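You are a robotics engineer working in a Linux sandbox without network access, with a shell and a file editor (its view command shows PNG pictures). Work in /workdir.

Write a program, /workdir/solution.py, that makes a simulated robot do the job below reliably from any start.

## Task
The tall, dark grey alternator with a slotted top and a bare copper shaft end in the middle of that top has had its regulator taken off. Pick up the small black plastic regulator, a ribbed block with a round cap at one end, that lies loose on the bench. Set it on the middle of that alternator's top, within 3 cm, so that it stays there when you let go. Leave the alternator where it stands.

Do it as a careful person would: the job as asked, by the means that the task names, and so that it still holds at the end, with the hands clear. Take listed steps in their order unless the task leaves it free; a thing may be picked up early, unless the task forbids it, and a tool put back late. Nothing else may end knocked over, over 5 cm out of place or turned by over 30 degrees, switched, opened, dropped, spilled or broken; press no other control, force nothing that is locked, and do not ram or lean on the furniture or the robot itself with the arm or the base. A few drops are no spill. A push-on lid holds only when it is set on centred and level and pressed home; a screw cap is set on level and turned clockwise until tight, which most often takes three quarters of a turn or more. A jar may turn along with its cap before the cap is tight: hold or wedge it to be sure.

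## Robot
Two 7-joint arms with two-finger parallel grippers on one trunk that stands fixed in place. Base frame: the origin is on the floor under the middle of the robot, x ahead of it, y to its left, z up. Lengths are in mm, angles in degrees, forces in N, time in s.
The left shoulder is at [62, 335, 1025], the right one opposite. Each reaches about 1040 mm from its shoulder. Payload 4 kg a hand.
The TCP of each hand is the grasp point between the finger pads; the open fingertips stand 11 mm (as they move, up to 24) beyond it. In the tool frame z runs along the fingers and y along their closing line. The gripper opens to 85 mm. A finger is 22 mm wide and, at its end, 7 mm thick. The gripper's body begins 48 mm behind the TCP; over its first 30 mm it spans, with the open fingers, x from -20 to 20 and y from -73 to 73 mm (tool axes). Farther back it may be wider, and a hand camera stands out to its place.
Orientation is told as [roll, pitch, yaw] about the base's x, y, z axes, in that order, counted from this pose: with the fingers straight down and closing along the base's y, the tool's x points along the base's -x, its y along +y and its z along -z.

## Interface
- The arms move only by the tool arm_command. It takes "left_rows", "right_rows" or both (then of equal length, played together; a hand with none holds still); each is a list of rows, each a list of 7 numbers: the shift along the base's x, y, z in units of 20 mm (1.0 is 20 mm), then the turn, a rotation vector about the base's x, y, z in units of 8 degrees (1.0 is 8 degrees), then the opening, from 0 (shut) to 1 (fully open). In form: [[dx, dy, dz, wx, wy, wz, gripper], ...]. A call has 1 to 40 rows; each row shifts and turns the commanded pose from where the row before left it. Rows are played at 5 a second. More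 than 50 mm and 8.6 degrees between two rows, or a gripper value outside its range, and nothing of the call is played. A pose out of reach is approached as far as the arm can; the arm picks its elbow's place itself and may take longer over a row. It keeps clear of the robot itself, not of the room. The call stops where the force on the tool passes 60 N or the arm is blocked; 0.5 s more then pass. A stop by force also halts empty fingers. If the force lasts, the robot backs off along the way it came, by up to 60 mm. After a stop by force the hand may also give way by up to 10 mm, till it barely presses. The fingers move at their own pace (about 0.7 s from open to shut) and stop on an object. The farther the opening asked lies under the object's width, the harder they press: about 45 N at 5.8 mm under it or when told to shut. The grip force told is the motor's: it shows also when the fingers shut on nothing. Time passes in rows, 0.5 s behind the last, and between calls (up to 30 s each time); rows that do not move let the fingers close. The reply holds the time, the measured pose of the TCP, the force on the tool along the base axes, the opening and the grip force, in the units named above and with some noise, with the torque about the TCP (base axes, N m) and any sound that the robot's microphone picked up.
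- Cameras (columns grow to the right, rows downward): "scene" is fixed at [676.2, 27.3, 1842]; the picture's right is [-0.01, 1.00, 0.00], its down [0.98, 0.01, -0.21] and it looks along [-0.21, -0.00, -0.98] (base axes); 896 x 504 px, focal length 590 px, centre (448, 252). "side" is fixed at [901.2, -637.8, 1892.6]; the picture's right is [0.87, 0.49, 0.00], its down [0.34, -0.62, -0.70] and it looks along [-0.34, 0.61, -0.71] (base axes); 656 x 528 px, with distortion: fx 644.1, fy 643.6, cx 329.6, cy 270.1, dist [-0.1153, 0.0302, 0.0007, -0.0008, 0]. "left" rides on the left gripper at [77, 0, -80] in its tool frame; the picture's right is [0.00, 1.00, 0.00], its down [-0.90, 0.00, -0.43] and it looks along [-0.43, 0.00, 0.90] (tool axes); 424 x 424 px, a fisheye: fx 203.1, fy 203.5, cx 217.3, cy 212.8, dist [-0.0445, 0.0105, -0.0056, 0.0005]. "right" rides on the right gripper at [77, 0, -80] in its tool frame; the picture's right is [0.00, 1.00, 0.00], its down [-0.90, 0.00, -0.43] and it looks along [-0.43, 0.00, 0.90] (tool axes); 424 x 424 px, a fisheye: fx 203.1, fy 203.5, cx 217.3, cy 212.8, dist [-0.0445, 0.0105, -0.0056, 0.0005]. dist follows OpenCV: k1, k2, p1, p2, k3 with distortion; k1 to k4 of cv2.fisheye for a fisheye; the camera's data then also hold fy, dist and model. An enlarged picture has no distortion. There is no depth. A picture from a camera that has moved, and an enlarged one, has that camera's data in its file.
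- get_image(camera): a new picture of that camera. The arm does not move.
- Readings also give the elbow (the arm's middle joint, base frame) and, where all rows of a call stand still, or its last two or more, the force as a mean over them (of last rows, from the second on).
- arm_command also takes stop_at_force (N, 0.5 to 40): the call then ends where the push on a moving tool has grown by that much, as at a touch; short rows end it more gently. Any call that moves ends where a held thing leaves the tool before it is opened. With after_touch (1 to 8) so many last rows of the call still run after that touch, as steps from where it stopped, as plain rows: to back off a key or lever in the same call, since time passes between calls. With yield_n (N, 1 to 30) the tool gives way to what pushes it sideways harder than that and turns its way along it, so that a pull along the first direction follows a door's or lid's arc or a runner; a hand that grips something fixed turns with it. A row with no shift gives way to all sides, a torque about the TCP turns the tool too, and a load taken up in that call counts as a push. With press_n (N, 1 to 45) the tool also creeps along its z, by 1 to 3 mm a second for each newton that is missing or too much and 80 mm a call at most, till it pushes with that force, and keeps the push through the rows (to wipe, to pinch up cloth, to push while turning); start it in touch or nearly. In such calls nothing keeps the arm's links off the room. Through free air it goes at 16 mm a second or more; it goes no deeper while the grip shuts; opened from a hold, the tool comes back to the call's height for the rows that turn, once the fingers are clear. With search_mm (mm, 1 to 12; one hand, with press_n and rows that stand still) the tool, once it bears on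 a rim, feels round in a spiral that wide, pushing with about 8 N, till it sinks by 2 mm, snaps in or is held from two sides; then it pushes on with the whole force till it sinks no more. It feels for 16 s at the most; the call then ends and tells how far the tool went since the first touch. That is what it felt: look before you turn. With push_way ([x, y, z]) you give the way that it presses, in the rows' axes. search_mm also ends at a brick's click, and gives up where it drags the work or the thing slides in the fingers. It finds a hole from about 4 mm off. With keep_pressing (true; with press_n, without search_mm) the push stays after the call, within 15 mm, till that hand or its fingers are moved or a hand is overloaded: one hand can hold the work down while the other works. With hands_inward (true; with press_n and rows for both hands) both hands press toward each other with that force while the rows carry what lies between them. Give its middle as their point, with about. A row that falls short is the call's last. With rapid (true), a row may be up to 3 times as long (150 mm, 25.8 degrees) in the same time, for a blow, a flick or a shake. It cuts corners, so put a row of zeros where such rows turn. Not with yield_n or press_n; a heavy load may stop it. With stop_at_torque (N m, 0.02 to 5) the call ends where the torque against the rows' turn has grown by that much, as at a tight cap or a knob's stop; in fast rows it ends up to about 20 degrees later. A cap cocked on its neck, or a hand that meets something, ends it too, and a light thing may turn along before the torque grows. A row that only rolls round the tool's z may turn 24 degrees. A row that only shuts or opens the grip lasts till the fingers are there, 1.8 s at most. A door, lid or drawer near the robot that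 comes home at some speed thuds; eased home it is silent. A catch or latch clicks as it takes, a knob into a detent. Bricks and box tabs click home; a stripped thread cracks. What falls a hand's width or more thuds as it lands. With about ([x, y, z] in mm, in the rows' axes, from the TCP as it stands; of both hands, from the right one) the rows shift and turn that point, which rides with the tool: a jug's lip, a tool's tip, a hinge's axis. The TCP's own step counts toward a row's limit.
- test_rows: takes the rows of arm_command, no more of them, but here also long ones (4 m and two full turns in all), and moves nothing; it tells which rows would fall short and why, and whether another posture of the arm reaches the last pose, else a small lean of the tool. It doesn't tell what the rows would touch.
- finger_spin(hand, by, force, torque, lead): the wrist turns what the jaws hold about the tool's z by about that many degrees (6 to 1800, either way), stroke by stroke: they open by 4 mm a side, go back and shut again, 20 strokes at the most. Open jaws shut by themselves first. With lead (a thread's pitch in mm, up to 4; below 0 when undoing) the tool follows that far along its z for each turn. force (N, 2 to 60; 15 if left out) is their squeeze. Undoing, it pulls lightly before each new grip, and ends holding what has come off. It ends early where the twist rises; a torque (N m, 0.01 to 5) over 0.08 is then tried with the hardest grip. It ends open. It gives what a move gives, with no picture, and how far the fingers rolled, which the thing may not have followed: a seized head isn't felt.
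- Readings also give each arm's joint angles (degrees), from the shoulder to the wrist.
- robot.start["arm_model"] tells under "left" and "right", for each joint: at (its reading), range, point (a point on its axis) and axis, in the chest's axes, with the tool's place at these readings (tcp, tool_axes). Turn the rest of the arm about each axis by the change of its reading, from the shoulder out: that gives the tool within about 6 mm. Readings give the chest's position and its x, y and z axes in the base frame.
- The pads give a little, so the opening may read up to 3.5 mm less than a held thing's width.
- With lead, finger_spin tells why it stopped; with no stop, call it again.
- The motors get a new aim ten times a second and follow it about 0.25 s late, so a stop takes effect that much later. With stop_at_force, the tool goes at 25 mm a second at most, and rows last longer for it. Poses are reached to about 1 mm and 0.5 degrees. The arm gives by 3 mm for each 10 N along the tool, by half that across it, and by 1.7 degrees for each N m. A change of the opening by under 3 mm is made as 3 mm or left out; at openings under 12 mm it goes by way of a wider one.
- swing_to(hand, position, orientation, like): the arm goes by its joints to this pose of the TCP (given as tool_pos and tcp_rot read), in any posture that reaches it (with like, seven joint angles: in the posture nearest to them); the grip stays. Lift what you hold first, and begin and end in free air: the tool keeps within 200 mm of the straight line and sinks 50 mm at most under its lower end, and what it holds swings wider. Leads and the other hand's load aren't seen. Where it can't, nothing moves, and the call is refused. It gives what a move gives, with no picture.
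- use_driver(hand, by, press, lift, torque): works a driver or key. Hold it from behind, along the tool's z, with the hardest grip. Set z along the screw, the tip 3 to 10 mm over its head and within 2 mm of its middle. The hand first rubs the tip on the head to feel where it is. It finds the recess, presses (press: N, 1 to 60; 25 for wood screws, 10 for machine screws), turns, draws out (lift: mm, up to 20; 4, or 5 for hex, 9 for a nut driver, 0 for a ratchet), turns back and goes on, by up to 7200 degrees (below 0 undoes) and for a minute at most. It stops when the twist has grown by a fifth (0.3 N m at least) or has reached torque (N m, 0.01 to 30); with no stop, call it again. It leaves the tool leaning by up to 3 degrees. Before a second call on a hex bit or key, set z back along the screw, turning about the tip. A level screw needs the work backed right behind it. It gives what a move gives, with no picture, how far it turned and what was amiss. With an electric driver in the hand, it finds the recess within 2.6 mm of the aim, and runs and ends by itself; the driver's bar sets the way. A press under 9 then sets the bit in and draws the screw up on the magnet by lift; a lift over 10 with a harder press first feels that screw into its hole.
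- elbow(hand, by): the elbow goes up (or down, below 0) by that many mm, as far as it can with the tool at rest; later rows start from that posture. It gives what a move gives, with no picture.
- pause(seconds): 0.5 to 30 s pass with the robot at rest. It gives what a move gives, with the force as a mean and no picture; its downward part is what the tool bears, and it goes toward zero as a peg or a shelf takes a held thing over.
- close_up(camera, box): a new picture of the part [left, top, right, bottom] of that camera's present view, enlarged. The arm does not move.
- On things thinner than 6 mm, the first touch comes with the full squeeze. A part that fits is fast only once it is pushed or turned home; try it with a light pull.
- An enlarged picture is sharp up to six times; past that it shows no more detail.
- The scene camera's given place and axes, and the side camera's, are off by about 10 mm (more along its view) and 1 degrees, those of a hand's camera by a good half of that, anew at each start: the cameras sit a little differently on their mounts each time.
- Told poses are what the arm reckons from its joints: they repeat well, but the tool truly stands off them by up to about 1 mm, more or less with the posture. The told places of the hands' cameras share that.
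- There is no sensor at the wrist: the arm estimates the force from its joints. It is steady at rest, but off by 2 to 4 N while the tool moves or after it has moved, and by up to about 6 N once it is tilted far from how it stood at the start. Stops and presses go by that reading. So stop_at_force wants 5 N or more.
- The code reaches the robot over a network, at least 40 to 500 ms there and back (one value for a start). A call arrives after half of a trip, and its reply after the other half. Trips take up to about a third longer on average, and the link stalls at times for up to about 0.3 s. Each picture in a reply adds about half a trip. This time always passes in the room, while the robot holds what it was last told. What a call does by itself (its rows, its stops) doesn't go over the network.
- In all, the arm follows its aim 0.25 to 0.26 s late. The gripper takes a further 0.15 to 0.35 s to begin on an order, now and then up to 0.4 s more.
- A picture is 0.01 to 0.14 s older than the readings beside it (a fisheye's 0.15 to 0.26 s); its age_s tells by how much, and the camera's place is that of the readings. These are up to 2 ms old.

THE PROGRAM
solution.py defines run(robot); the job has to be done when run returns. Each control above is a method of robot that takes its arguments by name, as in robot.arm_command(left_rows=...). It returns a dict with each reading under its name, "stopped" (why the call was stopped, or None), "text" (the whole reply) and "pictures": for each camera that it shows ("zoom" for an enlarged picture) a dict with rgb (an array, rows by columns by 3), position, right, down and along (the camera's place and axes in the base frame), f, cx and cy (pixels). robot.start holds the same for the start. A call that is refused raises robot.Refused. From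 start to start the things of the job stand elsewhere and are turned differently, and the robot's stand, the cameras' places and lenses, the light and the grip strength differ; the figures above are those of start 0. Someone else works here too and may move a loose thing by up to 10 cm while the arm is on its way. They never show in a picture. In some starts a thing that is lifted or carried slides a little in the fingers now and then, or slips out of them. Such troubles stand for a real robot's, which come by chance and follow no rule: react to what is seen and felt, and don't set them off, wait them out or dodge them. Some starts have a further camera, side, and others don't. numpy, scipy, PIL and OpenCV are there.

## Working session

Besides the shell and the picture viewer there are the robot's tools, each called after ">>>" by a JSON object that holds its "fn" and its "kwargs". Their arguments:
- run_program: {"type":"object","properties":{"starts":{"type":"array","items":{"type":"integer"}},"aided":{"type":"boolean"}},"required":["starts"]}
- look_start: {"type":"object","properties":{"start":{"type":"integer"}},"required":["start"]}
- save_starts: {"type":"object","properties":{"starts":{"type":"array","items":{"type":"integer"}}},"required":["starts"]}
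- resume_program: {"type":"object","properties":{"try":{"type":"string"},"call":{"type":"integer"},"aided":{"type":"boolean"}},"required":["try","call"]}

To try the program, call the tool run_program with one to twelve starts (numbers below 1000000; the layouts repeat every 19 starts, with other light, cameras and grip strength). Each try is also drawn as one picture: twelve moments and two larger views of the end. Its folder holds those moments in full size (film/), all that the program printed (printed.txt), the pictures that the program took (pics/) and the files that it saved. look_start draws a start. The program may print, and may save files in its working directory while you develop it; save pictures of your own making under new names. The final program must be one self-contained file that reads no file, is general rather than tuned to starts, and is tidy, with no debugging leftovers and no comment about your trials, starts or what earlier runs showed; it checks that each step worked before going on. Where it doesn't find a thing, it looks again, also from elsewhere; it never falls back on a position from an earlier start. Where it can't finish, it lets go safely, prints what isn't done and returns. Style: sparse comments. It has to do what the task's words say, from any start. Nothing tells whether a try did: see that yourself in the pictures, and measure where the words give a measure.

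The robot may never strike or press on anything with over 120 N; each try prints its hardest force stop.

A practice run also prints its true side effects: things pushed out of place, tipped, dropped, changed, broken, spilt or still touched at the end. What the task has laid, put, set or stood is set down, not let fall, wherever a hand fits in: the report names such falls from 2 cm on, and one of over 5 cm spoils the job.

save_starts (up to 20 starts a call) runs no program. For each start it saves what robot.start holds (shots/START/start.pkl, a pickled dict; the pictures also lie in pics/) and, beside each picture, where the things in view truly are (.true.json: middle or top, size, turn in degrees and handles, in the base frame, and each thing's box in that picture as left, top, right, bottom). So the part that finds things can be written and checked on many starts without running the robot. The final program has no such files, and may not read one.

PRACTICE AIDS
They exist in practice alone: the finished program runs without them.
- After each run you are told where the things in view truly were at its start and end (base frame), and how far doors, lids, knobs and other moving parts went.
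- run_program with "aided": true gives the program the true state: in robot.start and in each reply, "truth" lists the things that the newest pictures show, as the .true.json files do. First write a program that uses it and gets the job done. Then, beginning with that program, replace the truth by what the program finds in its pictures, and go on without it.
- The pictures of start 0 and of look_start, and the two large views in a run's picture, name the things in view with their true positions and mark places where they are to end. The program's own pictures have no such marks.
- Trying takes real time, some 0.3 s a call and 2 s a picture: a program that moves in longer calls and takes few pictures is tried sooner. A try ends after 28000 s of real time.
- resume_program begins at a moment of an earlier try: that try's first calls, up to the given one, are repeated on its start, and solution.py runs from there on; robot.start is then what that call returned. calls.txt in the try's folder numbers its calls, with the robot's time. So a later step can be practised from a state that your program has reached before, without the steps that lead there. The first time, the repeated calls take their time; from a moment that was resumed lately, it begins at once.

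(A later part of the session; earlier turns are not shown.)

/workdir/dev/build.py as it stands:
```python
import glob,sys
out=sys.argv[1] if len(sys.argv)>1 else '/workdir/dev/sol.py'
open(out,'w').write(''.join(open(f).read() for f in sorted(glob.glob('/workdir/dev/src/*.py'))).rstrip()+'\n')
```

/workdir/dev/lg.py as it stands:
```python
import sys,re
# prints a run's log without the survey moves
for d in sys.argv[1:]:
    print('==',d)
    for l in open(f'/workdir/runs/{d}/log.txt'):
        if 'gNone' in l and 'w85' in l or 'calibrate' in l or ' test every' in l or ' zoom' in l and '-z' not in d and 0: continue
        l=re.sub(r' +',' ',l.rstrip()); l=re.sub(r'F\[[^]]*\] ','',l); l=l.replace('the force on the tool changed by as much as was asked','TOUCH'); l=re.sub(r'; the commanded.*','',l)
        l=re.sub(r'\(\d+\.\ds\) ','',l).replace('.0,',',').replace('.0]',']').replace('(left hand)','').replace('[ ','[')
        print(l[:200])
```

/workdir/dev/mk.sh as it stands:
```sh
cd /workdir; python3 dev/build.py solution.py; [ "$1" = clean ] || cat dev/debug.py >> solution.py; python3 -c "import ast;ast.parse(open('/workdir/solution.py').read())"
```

```bash
cd /workdir; cat dev/src/5_*.py dev/src/6_*.py
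```

```text
# Finding the parts

STANDING, LYING, LOOSE = map(np.diag, [[2, 2, 0.7, 0.01, 0.01, 1.5], [5, 5, 1.5, 0.5, 0.5, 8], [4, 4, 4, 6, 6, 6]])


def peaks(score, apart, count):
    places = np.argwhere((score == ndimage.maximum_filter(score, apart)) & (score > 0))
    return places[np.argsort(-score[tuple(places.T)])[:count]]


def best_views(room, views, point, count):
    return sorted((v for v in views if room.shows(v, point)), key=lambda v: norm(v.eye - point))[:count]


def dark_with_copper(T, views):
    """Whether the top at T is darker than the bench, and its shaft redder than that top."""
    top, shaft = apply(T, polar(45, np.arange(120, 241, 4), -24)), apply(T, polar(7.5, np.arange(0, 360, 15), -6))
    dark, red = [], []
    for view in views:
        grey, copper = np.median(view.at(view.rgb, top), axis=0) + 1, view.at(view.rgb, shaft) + 1
        dark.append(grey.mean() / np.percentile(view.grey[view.free > 0], 90))
        red.append(np.percentile(copper[:, 0] / copper[:, 2], 75) * grey[2] / grey[0])
    return np.median(dark) < 0.8 and np.median(red) > 1.1


def find_alternator(room, views, last):
    """The tall round top that shows the rectifier's pattern about a copper shaft, or None."""
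    near = best_views(room, views, last[:3, 3] + 20 * UP, 6) if last is not None else []
    if len(near) > 1:
        T, score = ALTERNATOR.search(last, near, STANDING)
        if score > 0.18:
            return T
    tops = room.tops()
    radius = room.CELL * norm(np.indices((51, 51)) - 25, axis=0)
    inner, outer = radius < 50, (radius > 80) & (radius < 100)
    plateau = (cv2.filter2D((np.abs(tops - HEIGHT + 17) < 24).astype("f4"), -1, inner / inner.sum())
               - cv2.filter2D((tops > HEIGHT - 40).astype("f4"), -1, outer / outer.sum()))
    spots = np.array([polar(*place, -8) for place in DIODES + BOLTS])
    offsets = np.stack(np.meshgrid(*[np.arange(-21, 22, 3)] * 2, [-4, 0, 4]), -1).reshape(-1, 1, 3)
    found = []
    for cell in peaks(blurred(plateau, 2) - 0.3, 25, 6):
        middle = np.r_[room.corner[:2] + (cell + 0.5) * room.CELL, room.bench + HEIGHT]
        near = best_views(room, views, middle, 6)
        if len(near) < 2:
            continue
        tries = (pose(middle + offsets[:, 0])[:, None] @ turn("z", np.arange(0, 360, 5.0))).reshape(-1, 4, 4)
        points, shine = apply(tries, spots), 0
        for view in near:
            k = view.scale(middle)
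            shine += np.tanh(view.at(blurred(view.log, 2.5 * k) - blurred(view.log, 6 * k), points) / 0.3).mean(1)
        T = ALTERNATOR.fit(tries[shine.argmax()], near, np.diag([4, 4, 4, 0.01, 0.01, 4]), (1, 1, 1))
        if dark_with_copper(T, near):
            found.append((ALTERNATOR.score(T, near), T))
    score, T = max(found, key=lambda f: f[0], default=(0, None))
    return T if score > 0.25 else None


REGULATOR_SKIN = skin(REGULATOR.parts, 2.5)
RESTS = [shifted(T, -apply(T, REGULATOR_SKIN)[:, 2].min() * UP) for T in (np.eye(4), turn("x", 12.5) @ turn("y", 180))]


def middle(part):
    return apply(part, 14 * UP[None])[..., 0, :]


def tilt(T):
    return np.degrees(np.arccos(np.clip(T[..., 2, 2], -1, 1)))


def fit_regulator(T, views, spread):
    """The regulator's pose near T, before a light or a dark ground, and a score that is sure from 1 on."""
    (on_light, light), (on_dark, dark) = (model.search(T, views, spread) for model in (REGULATOR, REGULATOR_ON_DARK))
    return (on_light, light / 0.4) if light / 0.4 > dark / 0.5 else (on_dark, dark / 0.5)


def fit_held(held, view):
    """The regulator's pose in the fingers, where it may have swung about their pads or slid down them, or None."""
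    pads, was = pose([0, 0, fingertip(view.width) - 8]), view.tool @ held
    point, axes = (inv(held) @ pads)[:3, 3], held[:3, :3]
    spread = np.diag([2.5, 1, 2.5, 3, 7, 3]) @ np.block([[axes, 0 * axes], [np.radians(np.cross(point, axes)), axes]])
    slides = pose(np.outer([0, 7, 14, 21], -unit(view.tool[2, :3] * [1, 0, 1])))
    swings = pads @ turn("y", np.array([-20, 20, -40, 40])) @ inv(pads)
    found = [fit_regulator(view.tool @ change @ held, [view], spread) for change in (*slides, *swings)]
    T, score = max(found, key=lambda f: f[1] - norm(turn_between(was, f[0])) / 60 - norm(middle(f[0]) - middle(was)) / 150)
    return inv(view.tool) @ T if score > 1 else None


def footprint(T, cell, size=55):
    image = np.zeros((size, size), "u1")
    for part in REGULATOR.parts:
        if not part.shine:
            corners = apply(T, part.corners)[:, 1::-1] / cell + size // 2
            cv2.fillConvexPoly(image, cv2.convexHull(np.round(8 * corners).astype("i4")), 1, shift=3)
    return image


def regulator_guesses(room, views, count):
    """Places and yaws at which the bench, seen from above, has a dark patch of the regulator's shape."""
    cell = 2.5
    xs, ys = np.arange(400, 1050, cell), np.arange(-400, 650, cell)
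    points = grid(xs, ys, room.bench + 12)
    seen = np.array([v.at(np.where(v.free > 0, v.log - np.percentile(v.log, 90), np.nan).astype("f4"), points, np.nan)
                     for v in views])
    known = np.isfinite(seen).sum(0)
    light = np.take_along_axis(np.sort(seen, axis=0), (0.75 * known).astype(int)[None], 0)[0]
    light = cv2.morphologyEx(np.clip(np.nan_to_num(light, nan=-0.3), -0.6, 0.1), cv2.MORPH_OPEN, np.ones((5, 5)))
    poses = turn("z", np.arange(0, 360, 10.0))
    scores = []
    for T in poses:
        inner = footprint(T, cell)
        outer = cv2.dilate(inner, cv2.getStructuringElement(cv2.MORPH_ELLIPSE, (9, 9))) - inner
        inner, outer = inner / inner.sum() / 2, outer / outer.sum() / 2
        spread = cv2.filter2D(light ** 2, -1, outer + inner) - cv2.filter2D(light, -1, outer + inner) ** 2
        scores.append(cv2.filter2D(light, -1, outer - inner) / np.sqrt(np.abs(spread) + 0.1 ** 2))
    scores = np.array(scores)
    return [shifted(poses[scores[:, i, j].argmax()], [xs[i], ys[j], room.bench]) for i, j in peaks(scores.max(0), 15, count)]


def likely_places(room, views):
    """Poses at which the regulator may lie, the likeliest first."""
    found = []
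    for guess in regulator_guesses(room, views, 4):
        near = best_views(room, views, middle(guess), 4)
        if near:
            fits = [REGULATOR.search(guess @ turn("z", yaw) @ rest, near, LYING) for rest in RESTS for yaw in (0, 180)]
            found.append(max(fits, key=lambda f: f[1]))
    return [T for T, score in sorted(found, key=lambda f: -f[1]) if score > 0.3]


def new_lumps(room, was_free, near):
    """Poses along the long axes of lumps in cells that were free; large ones near that point first."""
    cells = room.faces & was_free
    points, found = room.points(cells), []
    for cell in peaks(ndimage.gaussian_filter(cells.astype("f4"), 4) - 0.01, 15, 12):
        centre = room.corner + (cell + 0.5) * room.CELL
        for _ in range(3):
            lump = points[norm(points - centre, axis=1) < 50]
            centre = lump.mean(0)
        way = np.linalg.eigh(np.cov(lump.T))[1][:, 2]
        across = unit(np.cross(way, UP))
        T = frame(centre - 5 * UP, across, way, np.cross(across, way)) @ pose(-14 * UP)
        found.append((min(len(lump), 200) - norm((centre - near)[:2]) / 2, T))
    return [T for size, T in sorted(found, key=lambda f: -f[0])[:3] if size > 0]


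def identify(guess, views, bench):
    """The regulator's pose near the guess, from enlarged pictures, or None. It may lie flat or lean on something."""
    centre, yaw = middle(guess), np.degrees(np.arctan2(guess[1, 1], guess[0, 1]))
    flat = pose([*centre[:2], bench]) @ turn("z", [yaw - 90, yaw + 90])
    fits = [REGULATOR.search(T @ rest, views, LYING) for T in flat for rest in RESTS]
    T, score = max(fits, key=lambda f: REGULATOR.evidence(f[0], views))
    if score > 0.6:
        return T
    about = pose(14 * UP)
    rolled = guess @ about @ turn("y", np.arange(0, 360, 30))[:, None] @ turn("z", [0, 180]) @ inv(about)
    fits = [(model, *model.search(T, views, 1.7 * LOOSE))
            for T in (T, *rolled.reshape(-1, 4, 4)) for model in (REGULATOR, REGULATOR_ON_DARK)]
    evidence, T = max(((model.evidence(T, views), T) for model, T, score in fits if score > 0.48),
                      key=lambda f: f[0], default=(0, None))
    return T if evidence > 45 * len(views) else None

# Planning

# What the fingers can hold, its width, and how far their closing line may be turned and slanted from x.
HOLDS = [(BODY, 42, (40, 4)), (CAP, 29, (50, 22)), (Prism(rect(-9.3, 9.3, -43, -36), 3, 14), 19, (6, 8))]
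OUTLINE = Prism(rect(-30, 30, -43, 43), 0, 28)
MARKS = np.array([(x, y, z) for x, y, z in [(5, 0, 23), (5, 10, 23), (8, -8, 19), (8, -21, 19), (24, 9, 2), (7, -42, 15)]
                  for x in (x, -x)], float)
BALANCE = np.array([0.0, -2.0, 0.0])
SEAT = np.array([2.5, 0.0, 0.0])
TOP_SOLIDS = [pin(0, 0, 66, -HEIGHT, -26, sides=24), pin(0, 0, 54, -30, -7, sides=24), pin(*STUD, 4, -8, 9)]
SPARE, RELEASE, STAND_OFF, LIFT, HOVER, SAG = 22.0, 14.0, 55.0, 8.0, 36.0, 18.0
TIGHTEST = -9.0


@functools.cache
def hand_points(width):
    return np.vstack([skin(HAND, 16), skin(fingers(width)[:2], 6), skin(fingers(width)[2:], 11)])


def backed(T, by):
    return T @ pose([0, 0, -by])


def legs(path, step, angle):
    """The poses along a path, no farther apart than that."""
    poses = []
    for A, B in zip(path, path[1:]):
        n = int(max(norm(B[:3, 3] - A[:3, 3]) / step, norm(turn_between(A, B)) / angle)) + 1
        poses.append(between(A, B, np.arange(1, n + 1) / n))
    return np.concatenate(poses)


def in_sight(held, width):
    """How well the camera sees the bright marks of the regulator, held in these ways."""
    eye = CAMERA[:3, 3]
    rays = apply(held, MARKS) - eye
    ways = unit(rays).reshape(-1, 3)
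    free = np.min([prism.hit(eye, ways)[0] for prism in fingers(width) + HAND[:1]], axis=0) > norm(rays, axis=-1).ravel()
    free &= ways @ CAMERA[:3, 2] > 0.72
    facing = -(unit(rays[:, 0]) * held[:, :3, 2]).sum(1)
    return free.reshape(rays.shape[:2]).mean(1) * np.clip(facing / 0.6, 0.3, 1)


def holding(part, hold, choices):
    """Tool poses, widths and merits of grasps: turn, slant, pitch, shift, rise and spin in each row of choices."""
    prism, width, _ = HOLDS[hold]
    angle, slant, pitch, shift, rise, spin = choices.T
    foot, height = np.split(prism.corners, 2)[0], np.ptp(prism.corners[:, 2])
    extent = polar(1, angle) @ foot.T
    sides = softmax(np.stack([-extent, extent], 1), axis=2) @ foot
    lines = (sides[:, :, None] + np.outer(np.arange(1, height), UP)).reshape(len(choices), -1, 3)
    tools = part @ pose(sides.mean(1) + height / 2 * UP) @ turn("z", angle - 90) @ turn("x", 180 + slant) @ turn("y", pitch)
    tips = np.array([(x, side * (w / 2 + y), fingertip(w)) for x in (-11, 11) for y in (0, 8)
                     for side in (-1, 1) for w in (width, width + SPARE)])
    corners = apply(tools, tips)
    lowest = np.take_along_axis(corners, corners[..., 2:].argmin(1)[:, None], 1)[:, 0] - tools[:, :3, 3]
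    level = unit(np.cross(tools[:, :3, 1], UP))
    upward = np.cross(level, tools[:, :3, 1])
    floor = max(apply(part, prism.corners)[:, 2].min(), apply(part, REGULATOR_SKIN)[:, 2].min() + 3.5)
    lift = (floor + np.abs(rise) - corners[..., 2].min(1)) / upward[:, 2]
    tools = shifted(tools, level * (shift - (lowest * level).sum(1))[:, None] + upward * lift[:, None]) @ turn("z", spin)

    local, tip = inv(tools) @ part, fingertip(width)
    x, _, z = np.moveaxis(apply(local, lines), -1, 0)
    cover = np.clip(np.minimum(11 - np.abs(x), tip - z) / 5, 0, 1).reshape(len(choices), 2, -1).sum(2).min(1)
    depth = np.where(np.abs(x) < 9, tip - z, 0).reshape(len(choices), 2, -1).max(2).min(1)
    good = (cover >= 4) & (tools[:, 2, 2] < -0.35)
    rest = thinned(REGULATOR_SKIN[gap([prism], REGULATOR_SKIN) > 0.5], 3)
    for points in (rest[::10], rest):
        x, y, z = np.moveaxis(apply(local[good], points), -1, 0)
        swept = (np.abs(x) < 12.5) & (z < tip + 2) & (np.abs(y) > width / 2 + 0.7)
        good[good] = ~(swept | ((z < -38) & (np.abs(x) < 25))).any(1)
    merit = np.minimum(cover, 12) / 2 + np.minimum(depth, 20) / 2 + 8 * (prism is BODY) - np.abs(angle) / 15 - np.abs(slant) / 2
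    return tools, width, np.where(good, merit, -np.inf)


class Limb:
    """What the left arm can reach."""

    def __init__(self, shoulder):
        self.shoulder = shoulder

    def posture(self, T):
        """With the elbow up: wrist, elbow, the wrist's bend and the last joint's angle."""
        upper, lower = 421.0, 314.0
        wrist = apply(T, WRIST[None])[..., 0, :]
        span, way = norm(wrist - self.shoulder, axis=-1, keepdims=True), unit(wrist - self.shoulder)
        out = (span ** 2 + upper ** 2 - lower ** 2) / (2 * span)
        elbow = self.shoulder + way * out + unit(UP - way * way[..., 2:]) * np.sqrt(np.maximum(upper ** 2 - out ** 2, 0))
        x, y, z = np.einsum("...i,...ij->j...", unit(wrist - elbow), T[..., :3, :3])
        return wrist, elbow, np.degrees(np.arccos(z)), -np.degrees(np.arctan2(y, x))

    def reach(self, T):
        """How far the arm is from its limits; below 0 it is past them."""
        wrist, _, bend, roll = self.posture(T)
        return np.min([724 - norm(wrist - self.shoulder, axis=-1), 113 - bend, bend - 15, 165 - np.abs(roll)], axis=0)


class Planner(Limb):
    def __init__(self, room, shoulder):
        super().__init__(shoulder)
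        self.room = room

    def slack(self, T, body):
        """The room that is left about the body's points and the forearm, beyond what they need."""
        points, need = apply(T, body), np.clip(0.1 * norm(body, axis=1), 4, 12)
        wrist, elbow, _, _ = self.posture(T)
        forearm = wrist[..., None, :] + np.linspace(0.1, 1, 10)[:, None] * (elbow - wrist)[..., None, :]
        bench = 4 * (points[..., 2] - self.room.bench - need + 2)
        return np.minimum(np.minimum(self.room.gap(points) - need, bench).min(-1), self.room.gap(forearm).min(-1) - 60)

    def route(self, start, goal, body, part=None, load=None):
        """A short path with room about it, found by nudging two stops on the way. Returns it and its least room."""
        twist = self.posture(goal)[3] - self.posture(start)[3]
        untwisted = goal @ turn("z", -twist)
        angle = abs(twist) + norm(turn_between(start, untwisted))

        def judged(stops):
            stops = np.vstack([np.zeros(4), np.clip(stops, [-300, -300, -300, 0], [300, 300, 300, 100]), [0, 0, 0, 100]])
            stops[:, :3] += np.outer(stops[:, 3] / 100, goal[:3, 3] - start[:3, 3])
            steps = np.vstack([np.linspace(a, b, int(max(norm(b[:3] - a[:3]) / 12, abs(b[3] - a[3]) * angle / 400)) + 2)[1:]
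                               for a, b in zip(stops, stops[1:])])
            path = between(start, untwisted, steps[:, 3] / 100) @ turn("z", steps[:, 3] / 100 * twist)
            path[:, :3, 3] = start[:3, 3] + steps[:, :3]
            left = np.minimum(self.slack(path, body), 3 * self.reach(path))
            if part is not None:
                left = np.minimum(left, gap([OUTLINE], apply(inv(part) @ path, body)).min(-1))
            if load is not None:
                sag = np.clip(path[:, 2, 3] - start[2, 3], 0, SAG)
                left = np.minimum(left, self.slack(shifted(path, -np.outer(sag, UP)), load))
            length = norm(np.diff(stops[:, :3], axis=0), axis=1).sum()
            narrow = np.maximum(12 - left, 0) ** 2 / 8 + np.maximum(30 - left, 0) / 30
            return length / 10 + len(path) / 2 + narrow.sum() + 20 * max(-left.min(), 0), path, left.min()

        firsts = [np.array([[*(-a * start[:3, 2] + b * UP), 0], [*(-a * goal[:3, 2] + b * UP), 100]])
                  for a, b in ((0, 0), (60, 0), (130, 0), (220, 0), (0, 80), (130, 80))]
        (cost, path, left), stops = min(((judged(s), s) for s in firsts), key=lambda j: j[0][0])
        for size in np.repeat(np.geomspace(60, 8, 20), 8):
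            trial = stops + rng.normal(0, size, (2, 4)) * (rng.random((2, 4)) < 0.5)
            result = judged(trial)
            if result[0] < cost:
                (cost, path, left), stops = result, trial
        return path, left

    def risen(self, tool, body):
        """The tool, lifted straight up as far as it keeps its room."""
        poses = shifted(tool, np.outer(np.arange(LIFT, 130, 6), UP))
        left = np.minimum(self.slack(poses, body), self.reach(poses))
        return poses[max(np.cumprod(left >= min(left[0], 8)).sum() - 1, 0)]

    def placing(self, alternator, held, width, tool, inertia=25, sight=0.35):
        """The tool pose that sets the held regulator level on the shaft, little turned from this one, and its merit."""
        now = inv(alternator) @ tool @ held
        yaws = np.degrees(np.arctan2(now[1, 0], now[0, 0])) + np.arange(0, 360, 4.0)
        seated = pose(SEAT) @ turn("z", yaws) @ pose(-BALANCE)
        tools = alternator @ seated @ inv(held)
        stud = polar(*STUD, np.arange(0, 10, 3.0))
        part = gap(REGULATOR.parts, apply(inv(seated), stud)).min(-1) - 4
        jaws = gap(fingers(width) + fingers(width + RELEASE), apply(inv(tools) @ alternator, stud)).min(-1) - 4
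        reach = np.min([self.reach(T) for T in (tools, shifted(tools, HOVER * UP), backed(tools, STAND_OFF))], axis=0)
        slack = self.slack(shifted(tools, 10 * UP), hand_points(round(width)))
        merit = (np.minimum(np.minimum(part, jaws), 8) + 4 * np.abs(np.sin(np.radians(yaws))) + np.minimum(reach, 10) / 3
                 - np.maximum(np.abs(self.posture(tools)[3] - self.posture(tool)[3]), norm(turn_between(tool, tools), axis=1)) / inertia)
        merit[(reach < 0) | (np.minimum(part, jaws) < 2) | (slack < 0) | (in_sight(held[None], width) < sight)] = -np.inf
        return tools[merit.argmax()], merit.max()

    def open_place(self, start):
        """A place on the bench near the start, with room about it and over it."""
        places = start * [1, 1, 0] + grid(*[np.arange(-300, 301, 8.0)] * 2, self.room.bench).reshape(-1, 3)
        low, high = (self.room.gap(places + h * UP) for h in (10, 160))
        merit = np.minimum(np.minimum(low - 50, self.room.inset(places) - 70), 10) + np.minimum(high, 100) / 4
        merit -= norm(places - start, axis=1) / 25 + np.maximum(norm(places - self.shoulder, axis=1) - 720, 0) / 3
        return places[merit.argmax()]

    def free_at(self, tools, width, lift):
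        """The least room about the hand at these poses, over them and behind them; none if out of reach."""
        poses = (tools, shifted(tools, lift * UP), backed(tools, STAND_OFF / 2), backed(tools, STAND_OFF))
        body, slack = hand_points(round(width)), np.where(np.min([self.reach(T) for T in poses], axis=0) > 0, 0, -np.inf)
        for points in (body[::12], body):
            good = slack > TIGHTEST
            slack[good] = np.min([self.slack(T[good], points) for T in poses], axis=0)
        return slack

    def righting(self, place, held, width, count):
        """The tool pose that sets the held regulator on the bench there, as upright as can be, and its merit."""
        tools = leaning(*rng.uniform([90, 0, -180], [270, 88, 180], (count, 3)).T)
        tools = tools[np.argsort(tilt(tools @ held))[:count // 5]]
        points = apply(tools @ held, REGULATOR_SKIN[::6])
        tools[:, :3, 3] = place - np.c_[points.mean(1)[:, :2], points[..., 2].min(1)]
        slack = self.free_at(tools, width + RELEASE, HOVER)
        merit = np.where(slack > -2, np.minimum(slack, 6) - np.maximum(tilt(tools @ held), 10) / 2, -np.inf)
        return tools[merit.argmax()], merit.max()

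    def picks(self, part, alternator, roll):
        """Grasps and their widths, the best first."""
        leans, home = np.arange(60), np.degrees(np.arctan2(*(self.shoulder - alternator[:3, 3])[1::-1]))
        wrists = apply(shifted(leaning(home, leans, 0), alternator[:3, 3] + 45 * UP), WRIST[None])[:, 0]
        least_lean = (norm(wrists - self.shoulder, axis=1) > 690).sum()

        def judged(hold, choices):
            tools, width, merit = holding(part, hold, choices)
            good = np.isfinite(merit) & (self.reach(tools) > 0)
            tools, merit, choices = tools[good], merit[good], choices[good]
            slack, held = self.free_at(tools, width + SPARE, LIFT / 2), inv(tools) @ part
            # Once the regulator is level, the hand must lean enough to reach the top, and not lie too flat.
            lean, sight = 180 - tilt(held), in_sight(held, width)
            too_flat = np.maximum(lean - np.where(held[:, 0, 2] > 0, 80, 60), 0)
            unfit = np.maximum(least_lean - lean, 0) + 50 * np.maximum(0.5 - sight, 0) + too_flat
            merit += (np.minimum(slack, 10) + 2 * np.minimum(slack, 2) + 10 * sight - np.minimum(unfit, 15) - too_flat / 2
                      + np.minimum(self.reach(tools), 10) / 4 - 10 * tools[:, 2, 2] - np.abs(self.posture(tools)[3] - roll) / 60)
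            return merit, choices, tools, slack

        found, place = [], self.open_place(middle(part))
        for (hold, (_, width, limits)), spin in itertools.product(enumerate(HOLDS), (0, 180)):
            limits = np.array([*limits, 180, 12, 8])
            choices = np.c_[rng.uniform(-1, 1, (30000, 5)) * limits, np.full(30000, spin)]
            merit, choices, tools, slack = judged(hold, choices)
            for size in np.geomspace(0.2, 0.02, 9) if len(merit) else ():
                best = choices[np.argsort(-merit)[:30]]
                more = rng.choice(best, 600)
                more[:, :5] = np.clip(more[:, :5] + size * rng.normal(size=(len(more), 5)) * [40, 30, 60, 20, 20], -limits, limits)
                merit, choices, tools, slack = judged(hold, np.vstack([best, more]))
            for i in [i for i in np.argsort(-merit) if slack[i] > TIGHTEST][:40:20]:
                held = inv(tools[i]) @ part
                onward = self.placing(alternator, held, width, tools[i])[1]
                if not np.isfinite(onward):
                    onward = self.righting(place, held, width, 2000)[1]
                found.append((merit[i] + onward, tools[i], width, slack[i]))
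        return [pick[1:] for pick in sorted(found, key=lambda pick: -pick[0]) if np.isfinite(pick[0])]
```

```bash
cd /workdir; cat dev/src/7_*.py; cat dev/debug.py; cat dev/drop.py
```

```text
# The arm

def tool_pose(reply, hand):
    T = pose(reply[hand + "_tool_pos"])
    T[:3, :3] = Rotation.from_euler("xyz", reply[hand + "_tcp_rot"], degrees=True).as_matrix()
    return T @ turn("y", 180)


def rows(poses, opening):
    shifts, turns = np.diff(poses[:, :3, 3], axis=0), turn_between(poses[:-1], poses[1:])
    return np.c_[shifts / 20, turns / 8, np.full(len(shifts), opening / OPEN)].tolist()


def near(A, B, distance, angle):
    return norm(A[:3, 3] - B[:3, 3]) < distance and norm(turn_between(A, B)) < angle


class Arm(Limb):
    """The left arm and its camera."""

    def __init__(self, robot):
        super().__init__(np.add(robot.start["arm_model"]["left"]["point"][1], robot.start["chest position"]))
        self.robot, self.opening, self.offset = robot, OPEN, np.eye(4)
        self.lens = View(robot.start["pictures"]["left"], OPEN)
        self.read(robot.start)

    def read(self, reply):
        self.tool, self.width = tool_pose(reply, "left"), reply["left_grip_width"]
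        self.elbow, self.stopped = reply["left_elbow"], reply.get("stopped")

    def play(self, path, step, **guard):
        """Follows the path with the elbow up. Returns whether it got to the end."""
        poses = legs([self.tool, *path], step, 6)
        for i in range(0, len(poses), 15):
            stretch = np.array([self.tool, *legs([self.tool, *poses[i:i + 15]], step + 5, 8)])
            self.read(self.robot.arm_command(left_rows=rows(stretch, self.opening), **guard))
            if self.stopped or not near(self.tool, stretch[-1], 25, 15):
                return False
            sag = self.posture(self.tool)[1][2] - self.elbow[2]
            if sag > 20:
                self.read(self.robot.elbow(hand="left", by=float(sag)))
        return True

    def move(self, path, force=15):
        for way, tolerance in ((path, 1.5), (path[-1:], 3)):
            if not self.play(way, 20, stop_at_force=force):
                raise Trouble("the hand was stopped on its way")
            if near(self.tool, path[-1], tolerance, tolerance / 2):
                return
        raise Trouble("the hand fell short")

    def lower(self, T):
        """Sinks slowly to a little under T, or till it meets something."""
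        self.play([shifted(T, -8 * UP)], 2, stop_at_force=5)

    def reaches(self, path):
        poses = np.array([self.tool, *path[::-1][::len(path) // 40 + 1][::-1]])
        return "short" not in self.robot.test_rows(left_rows=rows(poses, self.opening))["text"]

    def wait(self, count=2):
        self.read(self.robot.arm_command(left_rows=[[0.0] * 6 + [self.opening / OPEN]] * count))

    def jaws(self, opening):
        self.opening = min(opening, OPEN)
        self.wait(6)

    def look(self, held):
        self.wait()
        return View(self.robot.get_image(camera="left")["pictures"]["left"], self.width, held, self.offset)

    def look_at(self, points):
        """An enlarged picture that shows these points, as far as they lie near the camera's axis."""
        self.wait()
        off = self.lens.pixels(apply(inv(self.tool @ CAMERA), points)) - self.lens.centre
        uv = self.lens.centre + unit(off) * np.minimum(norm(off, axis=1, keepdims=True), 155)
        half = max(np.ptp(uv, axis=0).max() / 2 + 6, 36)
        low = np.clip((uv.min(0) + uv.max(0)) / 2, half, len(self.lens.grey) - half) - half
        reply = self.robot.close_up(camera="left", box=[int(x) for x in (*low, *(low + 2 * half))])
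        return View(reply["pictures"]["zoom"], self.width, None, self.offset)


# The job

# The camera's place and the tool's azimuth, lean and spin.
SURVEY = np.array([shifted(leaning(azimuth, lean, spin) @ pose(-CAMERA[:3, 3]), place) for *place, azimuth, lean, spin in [
    (520, -20, 1260, 170, 28, 0), (500, 60, 1240, 185, 33, 0), (520, 160, 1270, 180, 20, 0),
    (530, 260, 1240, 172, 33, -20), (600, 60, 1290, 180, 25, -60), (600, -30, 1290, 160, 25, -100),
    (620, 160, 1320, 180, 12, -140), (650, -40, 1320, 150, 32, -180), (690, 60, 1320, 160, 30, -180),
    (710, 160, 1320, 180, 30, -180), (710, 260, 1320, 200, 28, -200), (610, 260, 1300, 180, 20, -260)]])
SURVEY_SHIFTS = [(0, 0, 0), (0, 20, 0), (0, 60, 10), (-20, -40, 10), (10, 110, 10), (-50, 0, 20), (0, -20, 0), (0, 0, 0)]
PARKED = [330, -330, 1200]


class Job:
    """Part is the regulator's pose where it lies, held its pose in the tool's frame; either may be None."""

    def __init__(self, robot):
        self.arm = Arm(robot)
        self.planner = self.alternator = self.part = self.held = self.was_free = self.last_known = None
        self.close = []

    def load(self):
        return None if self.held is None else apply(self.held, REGULATOR_SKIN[::6])

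    def body(self):
        hand = hand_points(round(self.arm.width))
        return hand if self.held is None else np.vstack([hand, self.load()])

    def travel(self, goal):
        start, body = self.arm.tool, self.body()
        path, left = self.planner.route(start, goal, body, self.part, self.load())
        if left < min(TIGHTEST, self.planner.slack(start, body) - 3):
            raise Trouble("there is no free way for the hand")
        self.arm.move(path)

    def withdraw(self):
        """Goes up to the nearest of the survey's poses."""
        arm = self.arm
        far = np.abs(arm.posture(SURVEY)[3] - arm.posture(arm.tool)[3]) + norm(SURVEY[:, :3, 3] - arm.tool[:3, 3], axis=1)
        self.travel(SURVEY[np.where(arm.reach(SURVEY) > 0, far, np.inf).argmin()])

    def survey(self, shift):
        arm, views = self.arm, []
        if self.planner:
            self.travel(SURVEY[0])
        if self.held is None:
            arm.opening = OPEN
        for stop in shifted(SURVEY, shift):
            arm.play([stop], 40)
            if arm.stopped:
                raise Trouble("the hand was stopped while looking round")
            views.append(arm.look(self.held))
        arm.offset, points = calibrate(views)
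        room = Room(views, points[:, 2])
        self.planner, self.part = Planner(room, arm.shoulder), None
        alternator = find_alternator(room, views, self.alternator)
        if alternator is None:
            raise Trouble("the alternator was not found")
        self.alternator = alternator
        if self.held is None:
            self.locate(room, views)
        room.replace(alternator, [pin(0, 0, 72, -26, 25, sides=24)], 0, TOP_SOLIDS)

    def locate(self, room, views):
        """Looks closely at the likely places, each from two of the survey's poses, till the regulator is known."""
        guesses = likely_places(room, views)
        if self.was_free is not None:
            guesses[1:1] = new_lumps(room, self.was_free, self.last_known)
        for guess in guesses:
            point, self.close = middle(guess), []
            fit = [v for v in best_views(room, views, point, 12)
                   if unit(point - v.eye) @ v.pose[:3, 2] > 0.78 and self.arm.reach(v.tool) > 0]
            for view in fit[:1] + [v for v in fit if unit(point - v.eye) @ unit(point - fit[0].eye) < 0.97][:1]:
                self.travel(view.tool)
                self.close.append(self.arm.look_at(point + polar(55, np.arange(0, 360, 45))))
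            self.part = identify(guess, self.close, room.bench) if self.close else None
            if self.part is not None:
                room.replace(self.part, REGULATOR.parts, 10)
                self.was_free, self.last_known = room.distance > 5, middle(self.part)
                return
        raise Trouble("the regulator was not found")

    def follow(self, spread):
        """Looks for the regulator where it was last. Returns how it has moved."""
        last, view = self.part, self.arm.look_at(apply(self.part, OUTLINE.corners))
        part, score = fit_regulator(last, [view], spread)
        if score < (0.55 if near(part, last, 3, 3) else 1):
            self.part = None
            raise Trouble("the regulator is no longer where it was")
        self.close = [*self.close[-2:], view] if near(part, last, 4, 4) else [view]
        self.part = fit_regulator(part, self.close, spread / 2)[0]
        return self.part @ inv(last)

    def approach(self):
        """Brings the open hand before the regulator. Returns the grasp and the width to be held."""
        arm, planner = self.arm, self.planner
        for grasp, width, _ in planner.picks(self.part, self.alternator, arm.posture(arm.tool)[3]):
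            path, left = planner.route(arm.tool, backed(grasp, STAND_OFF), hand_points(width + SPARE), self.part)
            if left > TIGHTEST and arm.reaches([*path, grasp, shifted(grasp, LIFT * UP)]):
                arm.jaws(width + SPARE)
                arm.move(path)
                return grasp, width
        raise Trouble("there is no room to grasp the regulator")

    def pick(self):
        arm = self.arm
        for _ in range(4):
            planned, width = self.approach()
            grasp = self.follow(LYING) @ planned
            if near(grasp, planned, 6, 6):
                break
        else:
            raise Trouble("the regulator does not lie still")
        try:
            arm.move([backed(grasp, STAND_OFF - 10), grasp], 10)
            if not near(self.follow(LYING / 2) @ grasp, grasp, 5, 6):
                raise Trouble("the regulator has moved")
            arm.jaws(0)
            if abs(arm.width - width) > 4:
                raise Trouble("the fingers missed the regulator")
        except Trouble:
            arm.jaws(width + SPARE)
            arm.play([backed(arm.tool, STAND_OFF)], 20, stop_at_force=15)
            raise
        self.held, self.part, self.close = inv(arm.tool) @ self.part, None, []
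        arm.move([self.planner.risen(arm.tool, self.body())])

    def measure(self):
        """Looks how the regulator sits in the fingers. Returns whether it was seen there."""
        held = fit_held(self.held, self.arm.look_at(apply(self.arm.tool @ self.held, OUTLINE.corners)))
        if held is not None:
            self.held = held
        return held is not None

    def sight_alternator(self):
        view = self.arm.look_at(apply(self.alternator, polar(55, np.arange(0, 360, 30), -15)))
        view.hide(view.tool @ self.held, REGULATOR.parts)
        if ALTERNATOR.edges(self.alternator, view)[2].sum() > 80:
            alternator, score = ALTERNATOR.search(self.alternator, [view], STANDING)
            if score < 0.2:
                raise Trouble("the alternator is no longer where it was")
            self.alternator = alternator

    def seat(self, inertia, sight):
        """The tool pose at which the regulator sits on the shaft, or None."""
        tool, merit = self.planner.placing(self.alternator, self.held, self.arm.width, self.arm.tool, inertia, sight)
        return tool if np.isfinite(merit) else None

    def balanced(self):
        part = inv(self.alternator) @ self.arm.tool @ self.held
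        off = apply(part, BALANCE[None])[0] - SEAT
        return norm(off[:2]) < 3 and abs(off[2]) < 5 and tilt(part) < 10

    def release(self):
        arm = self.arm
        self.part, self.held, self.last_known = arm.tool @ self.held, None, arm.tool[:3, 3]
        arm.jaws(arm.width + RELEASE)
        arm.move([backed(arm.tool, STAND_OFF)])

    def place(self):
        """Lowers the regulator till it touches the shaft, and lets go once it is seen in balance there."""
        arm, seat = self.arm, self.seat(25, 0.34)
        for _ in range(6):
            if seat is None:
                break
            hover = shifted(seat, HOVER * UP)
            if near(arm.tool, hover, 22, 18):
                arm.move([hover])
                arm.lower(seat)
                if self.measure() and self.balanced():
                    return self.release()
                arm.move([hover])
            else:
                self.travel(hover)
            if not self.measure():
                break
            self.sight_alternator()
            seat = self.seat(3, 0.2)
        self.put_down()
        raise Trouble("the regulator had to be set down for a new grasp")

    def put_down(self):
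        arm = self.arm
        place = self.planner.open_place(arm.tool[:3, 3])
        tool, merit = self.planner.righting(place, self.held, arm.width, 12000)
        if not np.isfinite(merit):
            raise Trouble("there is no room to set the regulator down")
        self.travel(shifted(tool, HOVER * UP))
        arm.lower(tool)
        self.release()

    def off_middle(self):
        part = inv(self.alternator) @ self.part
        return norm(middle(part)[:2]) if abs(middle(part)[2] - 10) < 15 and tilt(part) < 40 else np.inf

    def check(self):
        self.follow(LOOSE)
        self.withdraw()
        self.follow(LOOSE)
        if self.off_middle() > 22:
            raise Trouble("the regulator lies off the middle")

    def feel(self):
        """Notes whether the regulator has left the fingers."""
        if self.held is not None:
            self.arm.wait(5)
            if self.arm.width < 8:
                self.held, self.last_known = None, self.arm.tool[:3, 3]


def run(robot):
    right = tool_pose(robot.start, "right")
    robot.arm_command(right_rows=rows(shifted(right, np.linspace(0, PARKED - right[:3, 3], 12)), OPEN))
    job = Job(robot)
    for shift in SURVEY_SHIFTS:
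        try:
            job.survey(shift)
            if job.held is None and job.off_middle() > 22:
                job.pick()
            if job.held is not None:
                job.place()
            job.check()
            print(f"Done: the regulator rests on the alternator, {job.off_middle():.0f} mm from the middle.")
            return
        except (Trouble, robot.Refused) as trouble:
            print(f"Not yet: {trouble}.")
            job.feel()
    if job.held is not None:
        try:
            job.put_down()
        except (Trouble, robot.Refused) as trouble:
            print(f"The regulator is still in the fingers: {trouble}.")
    print("Not done: the regulator is not known to rest on the middle of the alternator.")


# ---- development hooks ----
import pickle, time, traceback
np.set_printoptions(precision=1, suppress=True, linewidth=200)
LOG = {}
def say(*a):
    print(*a, file=LOG['f'], flush=True)
def brief(T):
    return f"{T[:3,3]} rpy {Rotation.from_matrix(T[:3,:3]).as_euler('xyz', degrees=True)}"
def leanof(T):
    z = -T[:3, 2]
    return f"{T[:3,3]} lean {np.degrees(np.arccos(z[2])):.0f} az {np.degrees(np.arctan2(z[1],z[0]))%360:.0f} {'flip' if T[2,0]>0 else 'low'}"
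class Spy:
    def __init__(s, robot):
        s.robot, s.start, s.Refused, s.data = robot, robot.start, robot.Refused, []
        s.truth = {t['name']: t for t in robot.start.get('truth', [])}
    def __getattr__(s, name):
        def call(**k):
            r = getattr(s.robot, name)(**k)
            s.data.append((name, k, r))
            tr = {t['name']: t for t in r.get('truth', [])}
            s.truth.update(tr)
            reg = tr.get('spare regulator')
            reg = f" | reg {reg['centre']} yaw {reg['yaw']} tilt {reg['tilt']}" if reg else ''
            n = len(s.data)
            if name == 'arm_command' and 'left_rows' in k:
                rows_ = np.array(k['left_rows'])
                if np.abs(rows_[:, :6]).max() > 0 or len(rows_) > 2:
                    say(f"#{n} {r['clock']}s {len(rows_)}rows g{k.get('stop_at_force')} {leanof(tool_pose(r,'left'))} q567 {[round(q) for q in r['left_joint angles'][4:]]} F{r['left_ft_force']} w{r['left_grip_width']}{reg}", (r['stopped'] or '')[:150], 'REACH' if 'reach' in r['text'] else '', [l for l in r['text'].split('\n') if 'sound' in l or 'hear' in l] or '')
            elif name == 'test_rows':
                say(f"#{n} test", r['text'][:200])
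            elif name == 'elbow':
                say(f"#{n} elbow {k['by']:.0f} -> {r['left_elbow']}")
            elif name == 'close_up':
                say(f"#{n} zoom{reg}")
            return r
        return call
def traced(owner, name, show):
    space = globals() if owner is None else None
    f = space[name] if space else getattr(owner, name)
    def g(*a, **k):
        t = time.process_time()
        out = f(*a, **k)
        text = show(out, *a)
        if text is not None:
            say(f"   {name} ({time.process_time()-t:.1f}s) {text}")
        return out
    space.__setitem__(name, g) if space else setattr(owner, name, g)
def _search(o, m, T, views, spread):
    if views[0].bend is not None or m is not ALTERNATOR: return None
    LOG['looks'].append((len(LOG['spy'].data), False, T, o, views[0].width, inv(views[0].told) @ views[0].pose))
    return f"alt score {o[1]:.2f} {brief(o[0])}"
traced(Model, 'search', _search)
def _err(T):
    t = LOG['spy'].truth.get('spare regulator', dict(centre=0, tilt=0, yaw=0))
    return f"err {middle(T) - t['centre']} tilt {tilt(T):.0f}/{t['tilt']} yaw {np.degrees(np.arctan2(T[1,0],T[0,0])):.0f}/{t['yaw']}"
def _fit(o, T, views, spread):
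    if views[0].bend is not None or np.abs(spread[3:, :3]).max() > 0: return None
    n = len(LOG['spy'].data); v = views[-1]
    LOG['looks'].append((n, True, T, o, v.width, inv(v.told) @ v.pose))
    return f"#{n} {len(views)}v score {o[1]:.2f} {_err(o[0])}"
traced(None, 'fit_regulator', _fit)
def _held(o, held, v):
    n = len(LOG['spy'].data)
    LOG['looks'].append((n, True, v.tool @ held, (v.tool @ (held if o is None else o), 0), v.width, inv(v.told) @ v.pose))
    if o is None: return f"#{n} none"
    T = v.tool @ o
    return f"#{n} scores {REGULATOR.score(T,[v]):.2f} {REGULATOR_ON_DARK.score(T,[v]):.2f} sight {in_sight(o[None], v.width)[0]:.2f} {_err(T)}"
traced(None, 'fit_held', _held)
traced(None, 'calibrate', lambda o, v: brief(o[0]))
traced(None, 'find_alternator', lambda o, r, v, l: f"bench {r.bench:.1f} " + ('none' if o is None else brief(o)) + f" true {LOG['spy'].truth.get('dirty alternator', {}).get('centre')}")
traced(None, 'likely_places', lambda o, *a: ' '.join(f'{middle(T)}/{tilt(T):.0f}' for T in o))
traced(None, 'new_lumps', lambda o, *a: ' '.join(f'{middle(T)}/{tilt(T):.0f}' for T in o))
traced(None, 'identify', lambda o, g, v, b: f'#{len(LOG["spy"].data)} {len(v)} views ' + (f'score {REGULATOR.score(o, v):.2f} {REGULATOR_ON_DARK.score(o, v):.2f} ' if o is not None else '') + ('none' if o is None else f"{middle(o)} tilt {tilt(o):.0f}") + f" true {[LOG['spy'].truth.get('spare regulator', {}).get(k) for k in ('centre', 'yaw', 'tilt')]}")
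traced(Planner, 'picks', lambda o, P, *a: f"{len(o)}" + ''.join(f"\n      w{p[1]} {leanof(p[0])} roll {P.posture(p[0])[3]:.0f} slack {p[2]:.1f}" for p in o[:3]))
traced(Planner, 'righting', lambda o, P, pl, held, w, n: None if n < 5000 else f"{leanof(o[0])} merit {o[1]:.0f} tilt {tilt(o[0] @ held):.0f}")
traced(Planner, 'route', lambda o, *a: f"{len(o[0])} poses left {o[1]:.1f}")
traced(Job, 'seat', lambda o, *a: 'none' if o is None else leanof(o))
traced(Job, 'balanced', lambda o, *a: str(o))
_run = run
SURVEY_SHIFTS = SURVEY_SHIFTS[:4]
def run(robot):
    global print
    print = lambda *a, _p=print, **k: (_p(*a, **k), k or say('>>', *a))[0]
    LOG.update(f=open('log.txt', 'w'), spy=Spy(robot), looks=[])
    try:
        _run(LOG['spy'])
    finally:
        pickle.dump(dict(start=robot.start, calls=LOG['spy'].data, looks=LOG['looks']), open('data.pkl', 'wb'))


# ---- practice drops ----
SURVEY_SHIFTS = [(0, 0, 0), (0, 20, 0), (0, 60, 10), (-20, -40, 10), (10, 110, 10), (-50, 0, 20), (0, 0, 0)]
_place = Job.place
def _drop(job):
    if job.seat(25, 0.34) is None: return _place(job)
    LOG['drops'] = LOG.get('drops', 0) + 1
    if LOG['drops'] > DROPS: return _place(job)
    g = np.random.default_rng(int(abs(LOG['spy'].start['left_tool_pos'][0] * 10)) + LOG['drops'])
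    arm, P = job.arm, job.planner
    part = arm.tool @ job.held
    for _ in range(500):
        c = job.alternator[:3, 3]
        if LOG['drops'] == DROPS: p = c + [*g.uniform(-40, 40, 2), g.uniform(25, 40)]
        else: p = np.array([c[0] + g.uniform(0, 90), c[1] + g.uniform(100, 200), P.room.bench + g.uniform(60, 110)])
        T = shifted(pose(part[:3, 3], g.normal(0, 10, 3)) @ pose(-part[:3, 3]) @ arm.tool, p - part[:3, 3])
        if P.reach(T) > 5 and P.slack(T, np.vstack([job.body(), hand_points(60)])) > 3: break
    job.travel(T)
    say('DROP from', p)
    arm.jaws(arm.width + 25)
    job.held, job.last_known = None, arm.tool[:3, 3]
    raise Trouble('practice drop')
Job.place = _drop
```

```bash
cd /workdir; sh dev/mk.sh; grep -c "practice drop" solution.py; python3 dev/lg.py 023_start30 | sed -n '/#25[0-9]/,/#29[0-9] /p' | cut -c1-230 | head -60
```

```text
0
#251 zoom | reg [778, 79, 894] yaw -103.0 tilt 0
 identify #251 2 views score 0.63 0.62 [776.4 78.6 896.6] tilt 0 true [[778, 79, 894], -103, 0]
 picks 2
 w42 [756. 89.5 906.1] lean 65 az 140 flip roll 154 slack -7.1
 w42 [755.1 90.2 906.6] lean 64 az 140 flip roll 153 slack -7.2
 route 55 poses left 12.7
#253 652.2s 6rows gNone [648.5 86.5 1243.2] lean 25 az 180 low q567 [0, 98, 99] w64.3 | reg [778, 79, 894] yaw -103.0 tilt 0
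#254 658.8s 15rows g15 [671.2 115.5 1098.4] lean 25 az 139 flip q567 [-20, 67, 95] w64.3 | reg [778, 79, 894] yaw -103.0 tilt 0
#255 663.6s 15rows g15 [688.4 128.3 1012.3] lean 41 az 126 flip q567 [-47, 46, 106] w64.3 | reg [778, 79, 894] yaw -103.0 tilt 0
#256 667.2s 15rows g15 [703.6 133.4 967.7] lean 59 az 133 flip q567 [-94, 30, 139] w64.3 | reg [778, 79, 894] yaw -103.0 tilt 0
#257 670.2s 10rows g15 [717.4 121.2 928.1] lean 65 az 140 flip q567 [-131, 38, 162] w64.3 | reg [778, 79, 894] yaw -103.0 tilt 0
#259 zoom | reg [778, 79, 894] yaw -103.0 tilt 0
 fit_regulator #259 1v score 1.68 err [-1.4 0.3 -0.6] tilt 0/0 yaw -103/-103.0
 fit_regulator #259 3v score 1.31 err [-0.8 -0.3 -1. ] tilt 0/0 yaw -103/-103.0
#260 677.0s 4rows g10 [756.4 91.3 901.9] lean 65 az 141 flip q567 [-132, 37, 158] w64.0 | reg [778, 79, 894] yaw -103.0 tilt 0
#261 677.8s 1rows g10 [756.4 91.3 901.4] lean 64 az 141 flip q567 [-133, 37, 158] w64.0 | reg [778, 79, 894] yaw -103.0 tilt 0
#263 zoom | reg [778, 79, 894] yaw -103.0 tilt 0
 fit_regulator #263 1v score 1.57 err [-1.6 -0.1 -1.5] tilt 0/0 yaw -102/-103.0
 fit_regulator #263 3v score 1.40 err [-1.2 0.1 -1.1] tilt 0/0 yaw -102/-103.0
#264 684.1s 6rows gNone [757.4 88.1 904.8] lean 65 az 141 flip q567 [-133, 37, 158] w41.6 | reg [777, 77, 894] yaw -101.0 tilt 0
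#265 685.2s 1rows g15 [756.3 88.5 913.6] lean 64 az 141 flip q567 [-131, 35, 155] w41.6 | reg [776, 78, 902] yaw -101.0 tilt 1
#266 686.0s 1rows g15 [756.7 87.6 915.2] lean 64 az 141 flip q567 [-130, 35, 155] w41.6 | reg [777, 77, 904] yaw -101.0 tilt 2
>> Not yet: the hand fell short.
#267 687.6s 5rows gNone [756.8 87.4 916.4] lean 64 az 140 flip q567 [-130, 35, 155] w41.6 | reg [777, 77, 905] yaw -101.0 tilt 2
 route 49 poses left -2.3
#268 692.9s 15rows g15 [739.1 125.6 936. ] lean 66 az 141 flip q567 [-128, 39, 155] w22.8 | reg [771, 96, 894] yaw -78.0 tilt 0 stopped in row 5 : the held thing left the tool
>> Not yet: the hand was stopped on its way.
#269 694.5s 5rows gNone [739.1 125.6 936.1] lean 66 az 141 flip q567 [-127, 39, 155] w0.0 | reg [771, 96, 894] yaw -78.0 tilt 0
 route 43 poses left -2.3
#270 702.0s 15rows g15 [671.5 92.9 1050.8] lean 49 az 127 flip q567 [-59, 41, 133] w0.0 | reg [771, 96, 894] yaw -78.0 tilt 0
#271 707.4s 15rows g15 [639.2 26.5 1144.3] lean 30 az 137 low q567 [-15, 66, 135] w0.0 | reg [771, 96, 894] yaw -78.0 tilt 0
#272 712.3s 13rows g15 [623.7 -38. 1225.9] lean 28 az 170 low q567 [7, 93, 156] w0.0 | reg [771, 96, 894] yaw -78.0 tilt 0
#273 713.3s 2rows gNone [573.5 -39.2 1244.8] lean 28 az 170 low q567 [9, 91, 152] w77.5 | reg [771, 96, 894] yaw -78.0 tilt 0
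#276 715.6s 3rows gNone [557.2 69.7 1234.6] lean 33 az 185 low q567 [17, 77, 139] w84.8 | reg [771, 96, 894] yaw -78.0 tilt 0
#279 718.0s 3rows gNone [569.9 160.8 1240.5] lean 20 az 180 low q567 [2, 91, 162] w84.8 | reg [771, 96, 894] yaw -78.0 tilt 0
#282 720.5s 4rows gNone [587.6 271.4 1233.2] lean 33 az 172 low q567 [-5, 67, 166] w84.8 | reg [771, 96, 894] yaw -78.0 tilt 0
#285 723.9s 8rows gNone [618. 125.9 1253.2] lean 25 az 180 low q567 [-2, 91, 102] w84.8 | reg [771, 96, 894] yaw -78.0 tilt 0
#288 726.5s 4rows gNone [597.4 33.5 1231.7] lean 25 az 160 flip q567 [-8, 86, 75] w84.8 | reg [771, 96, 894] yaw -78.0 tilt 0
#291 730.4s 11rows gNone [528.1 209.8 1250.2] lean 12 az 178 flip q567 [-11, 104, 33] w84.8 | reg [771, 96, 894] yaw -78.0 tilt 0
```

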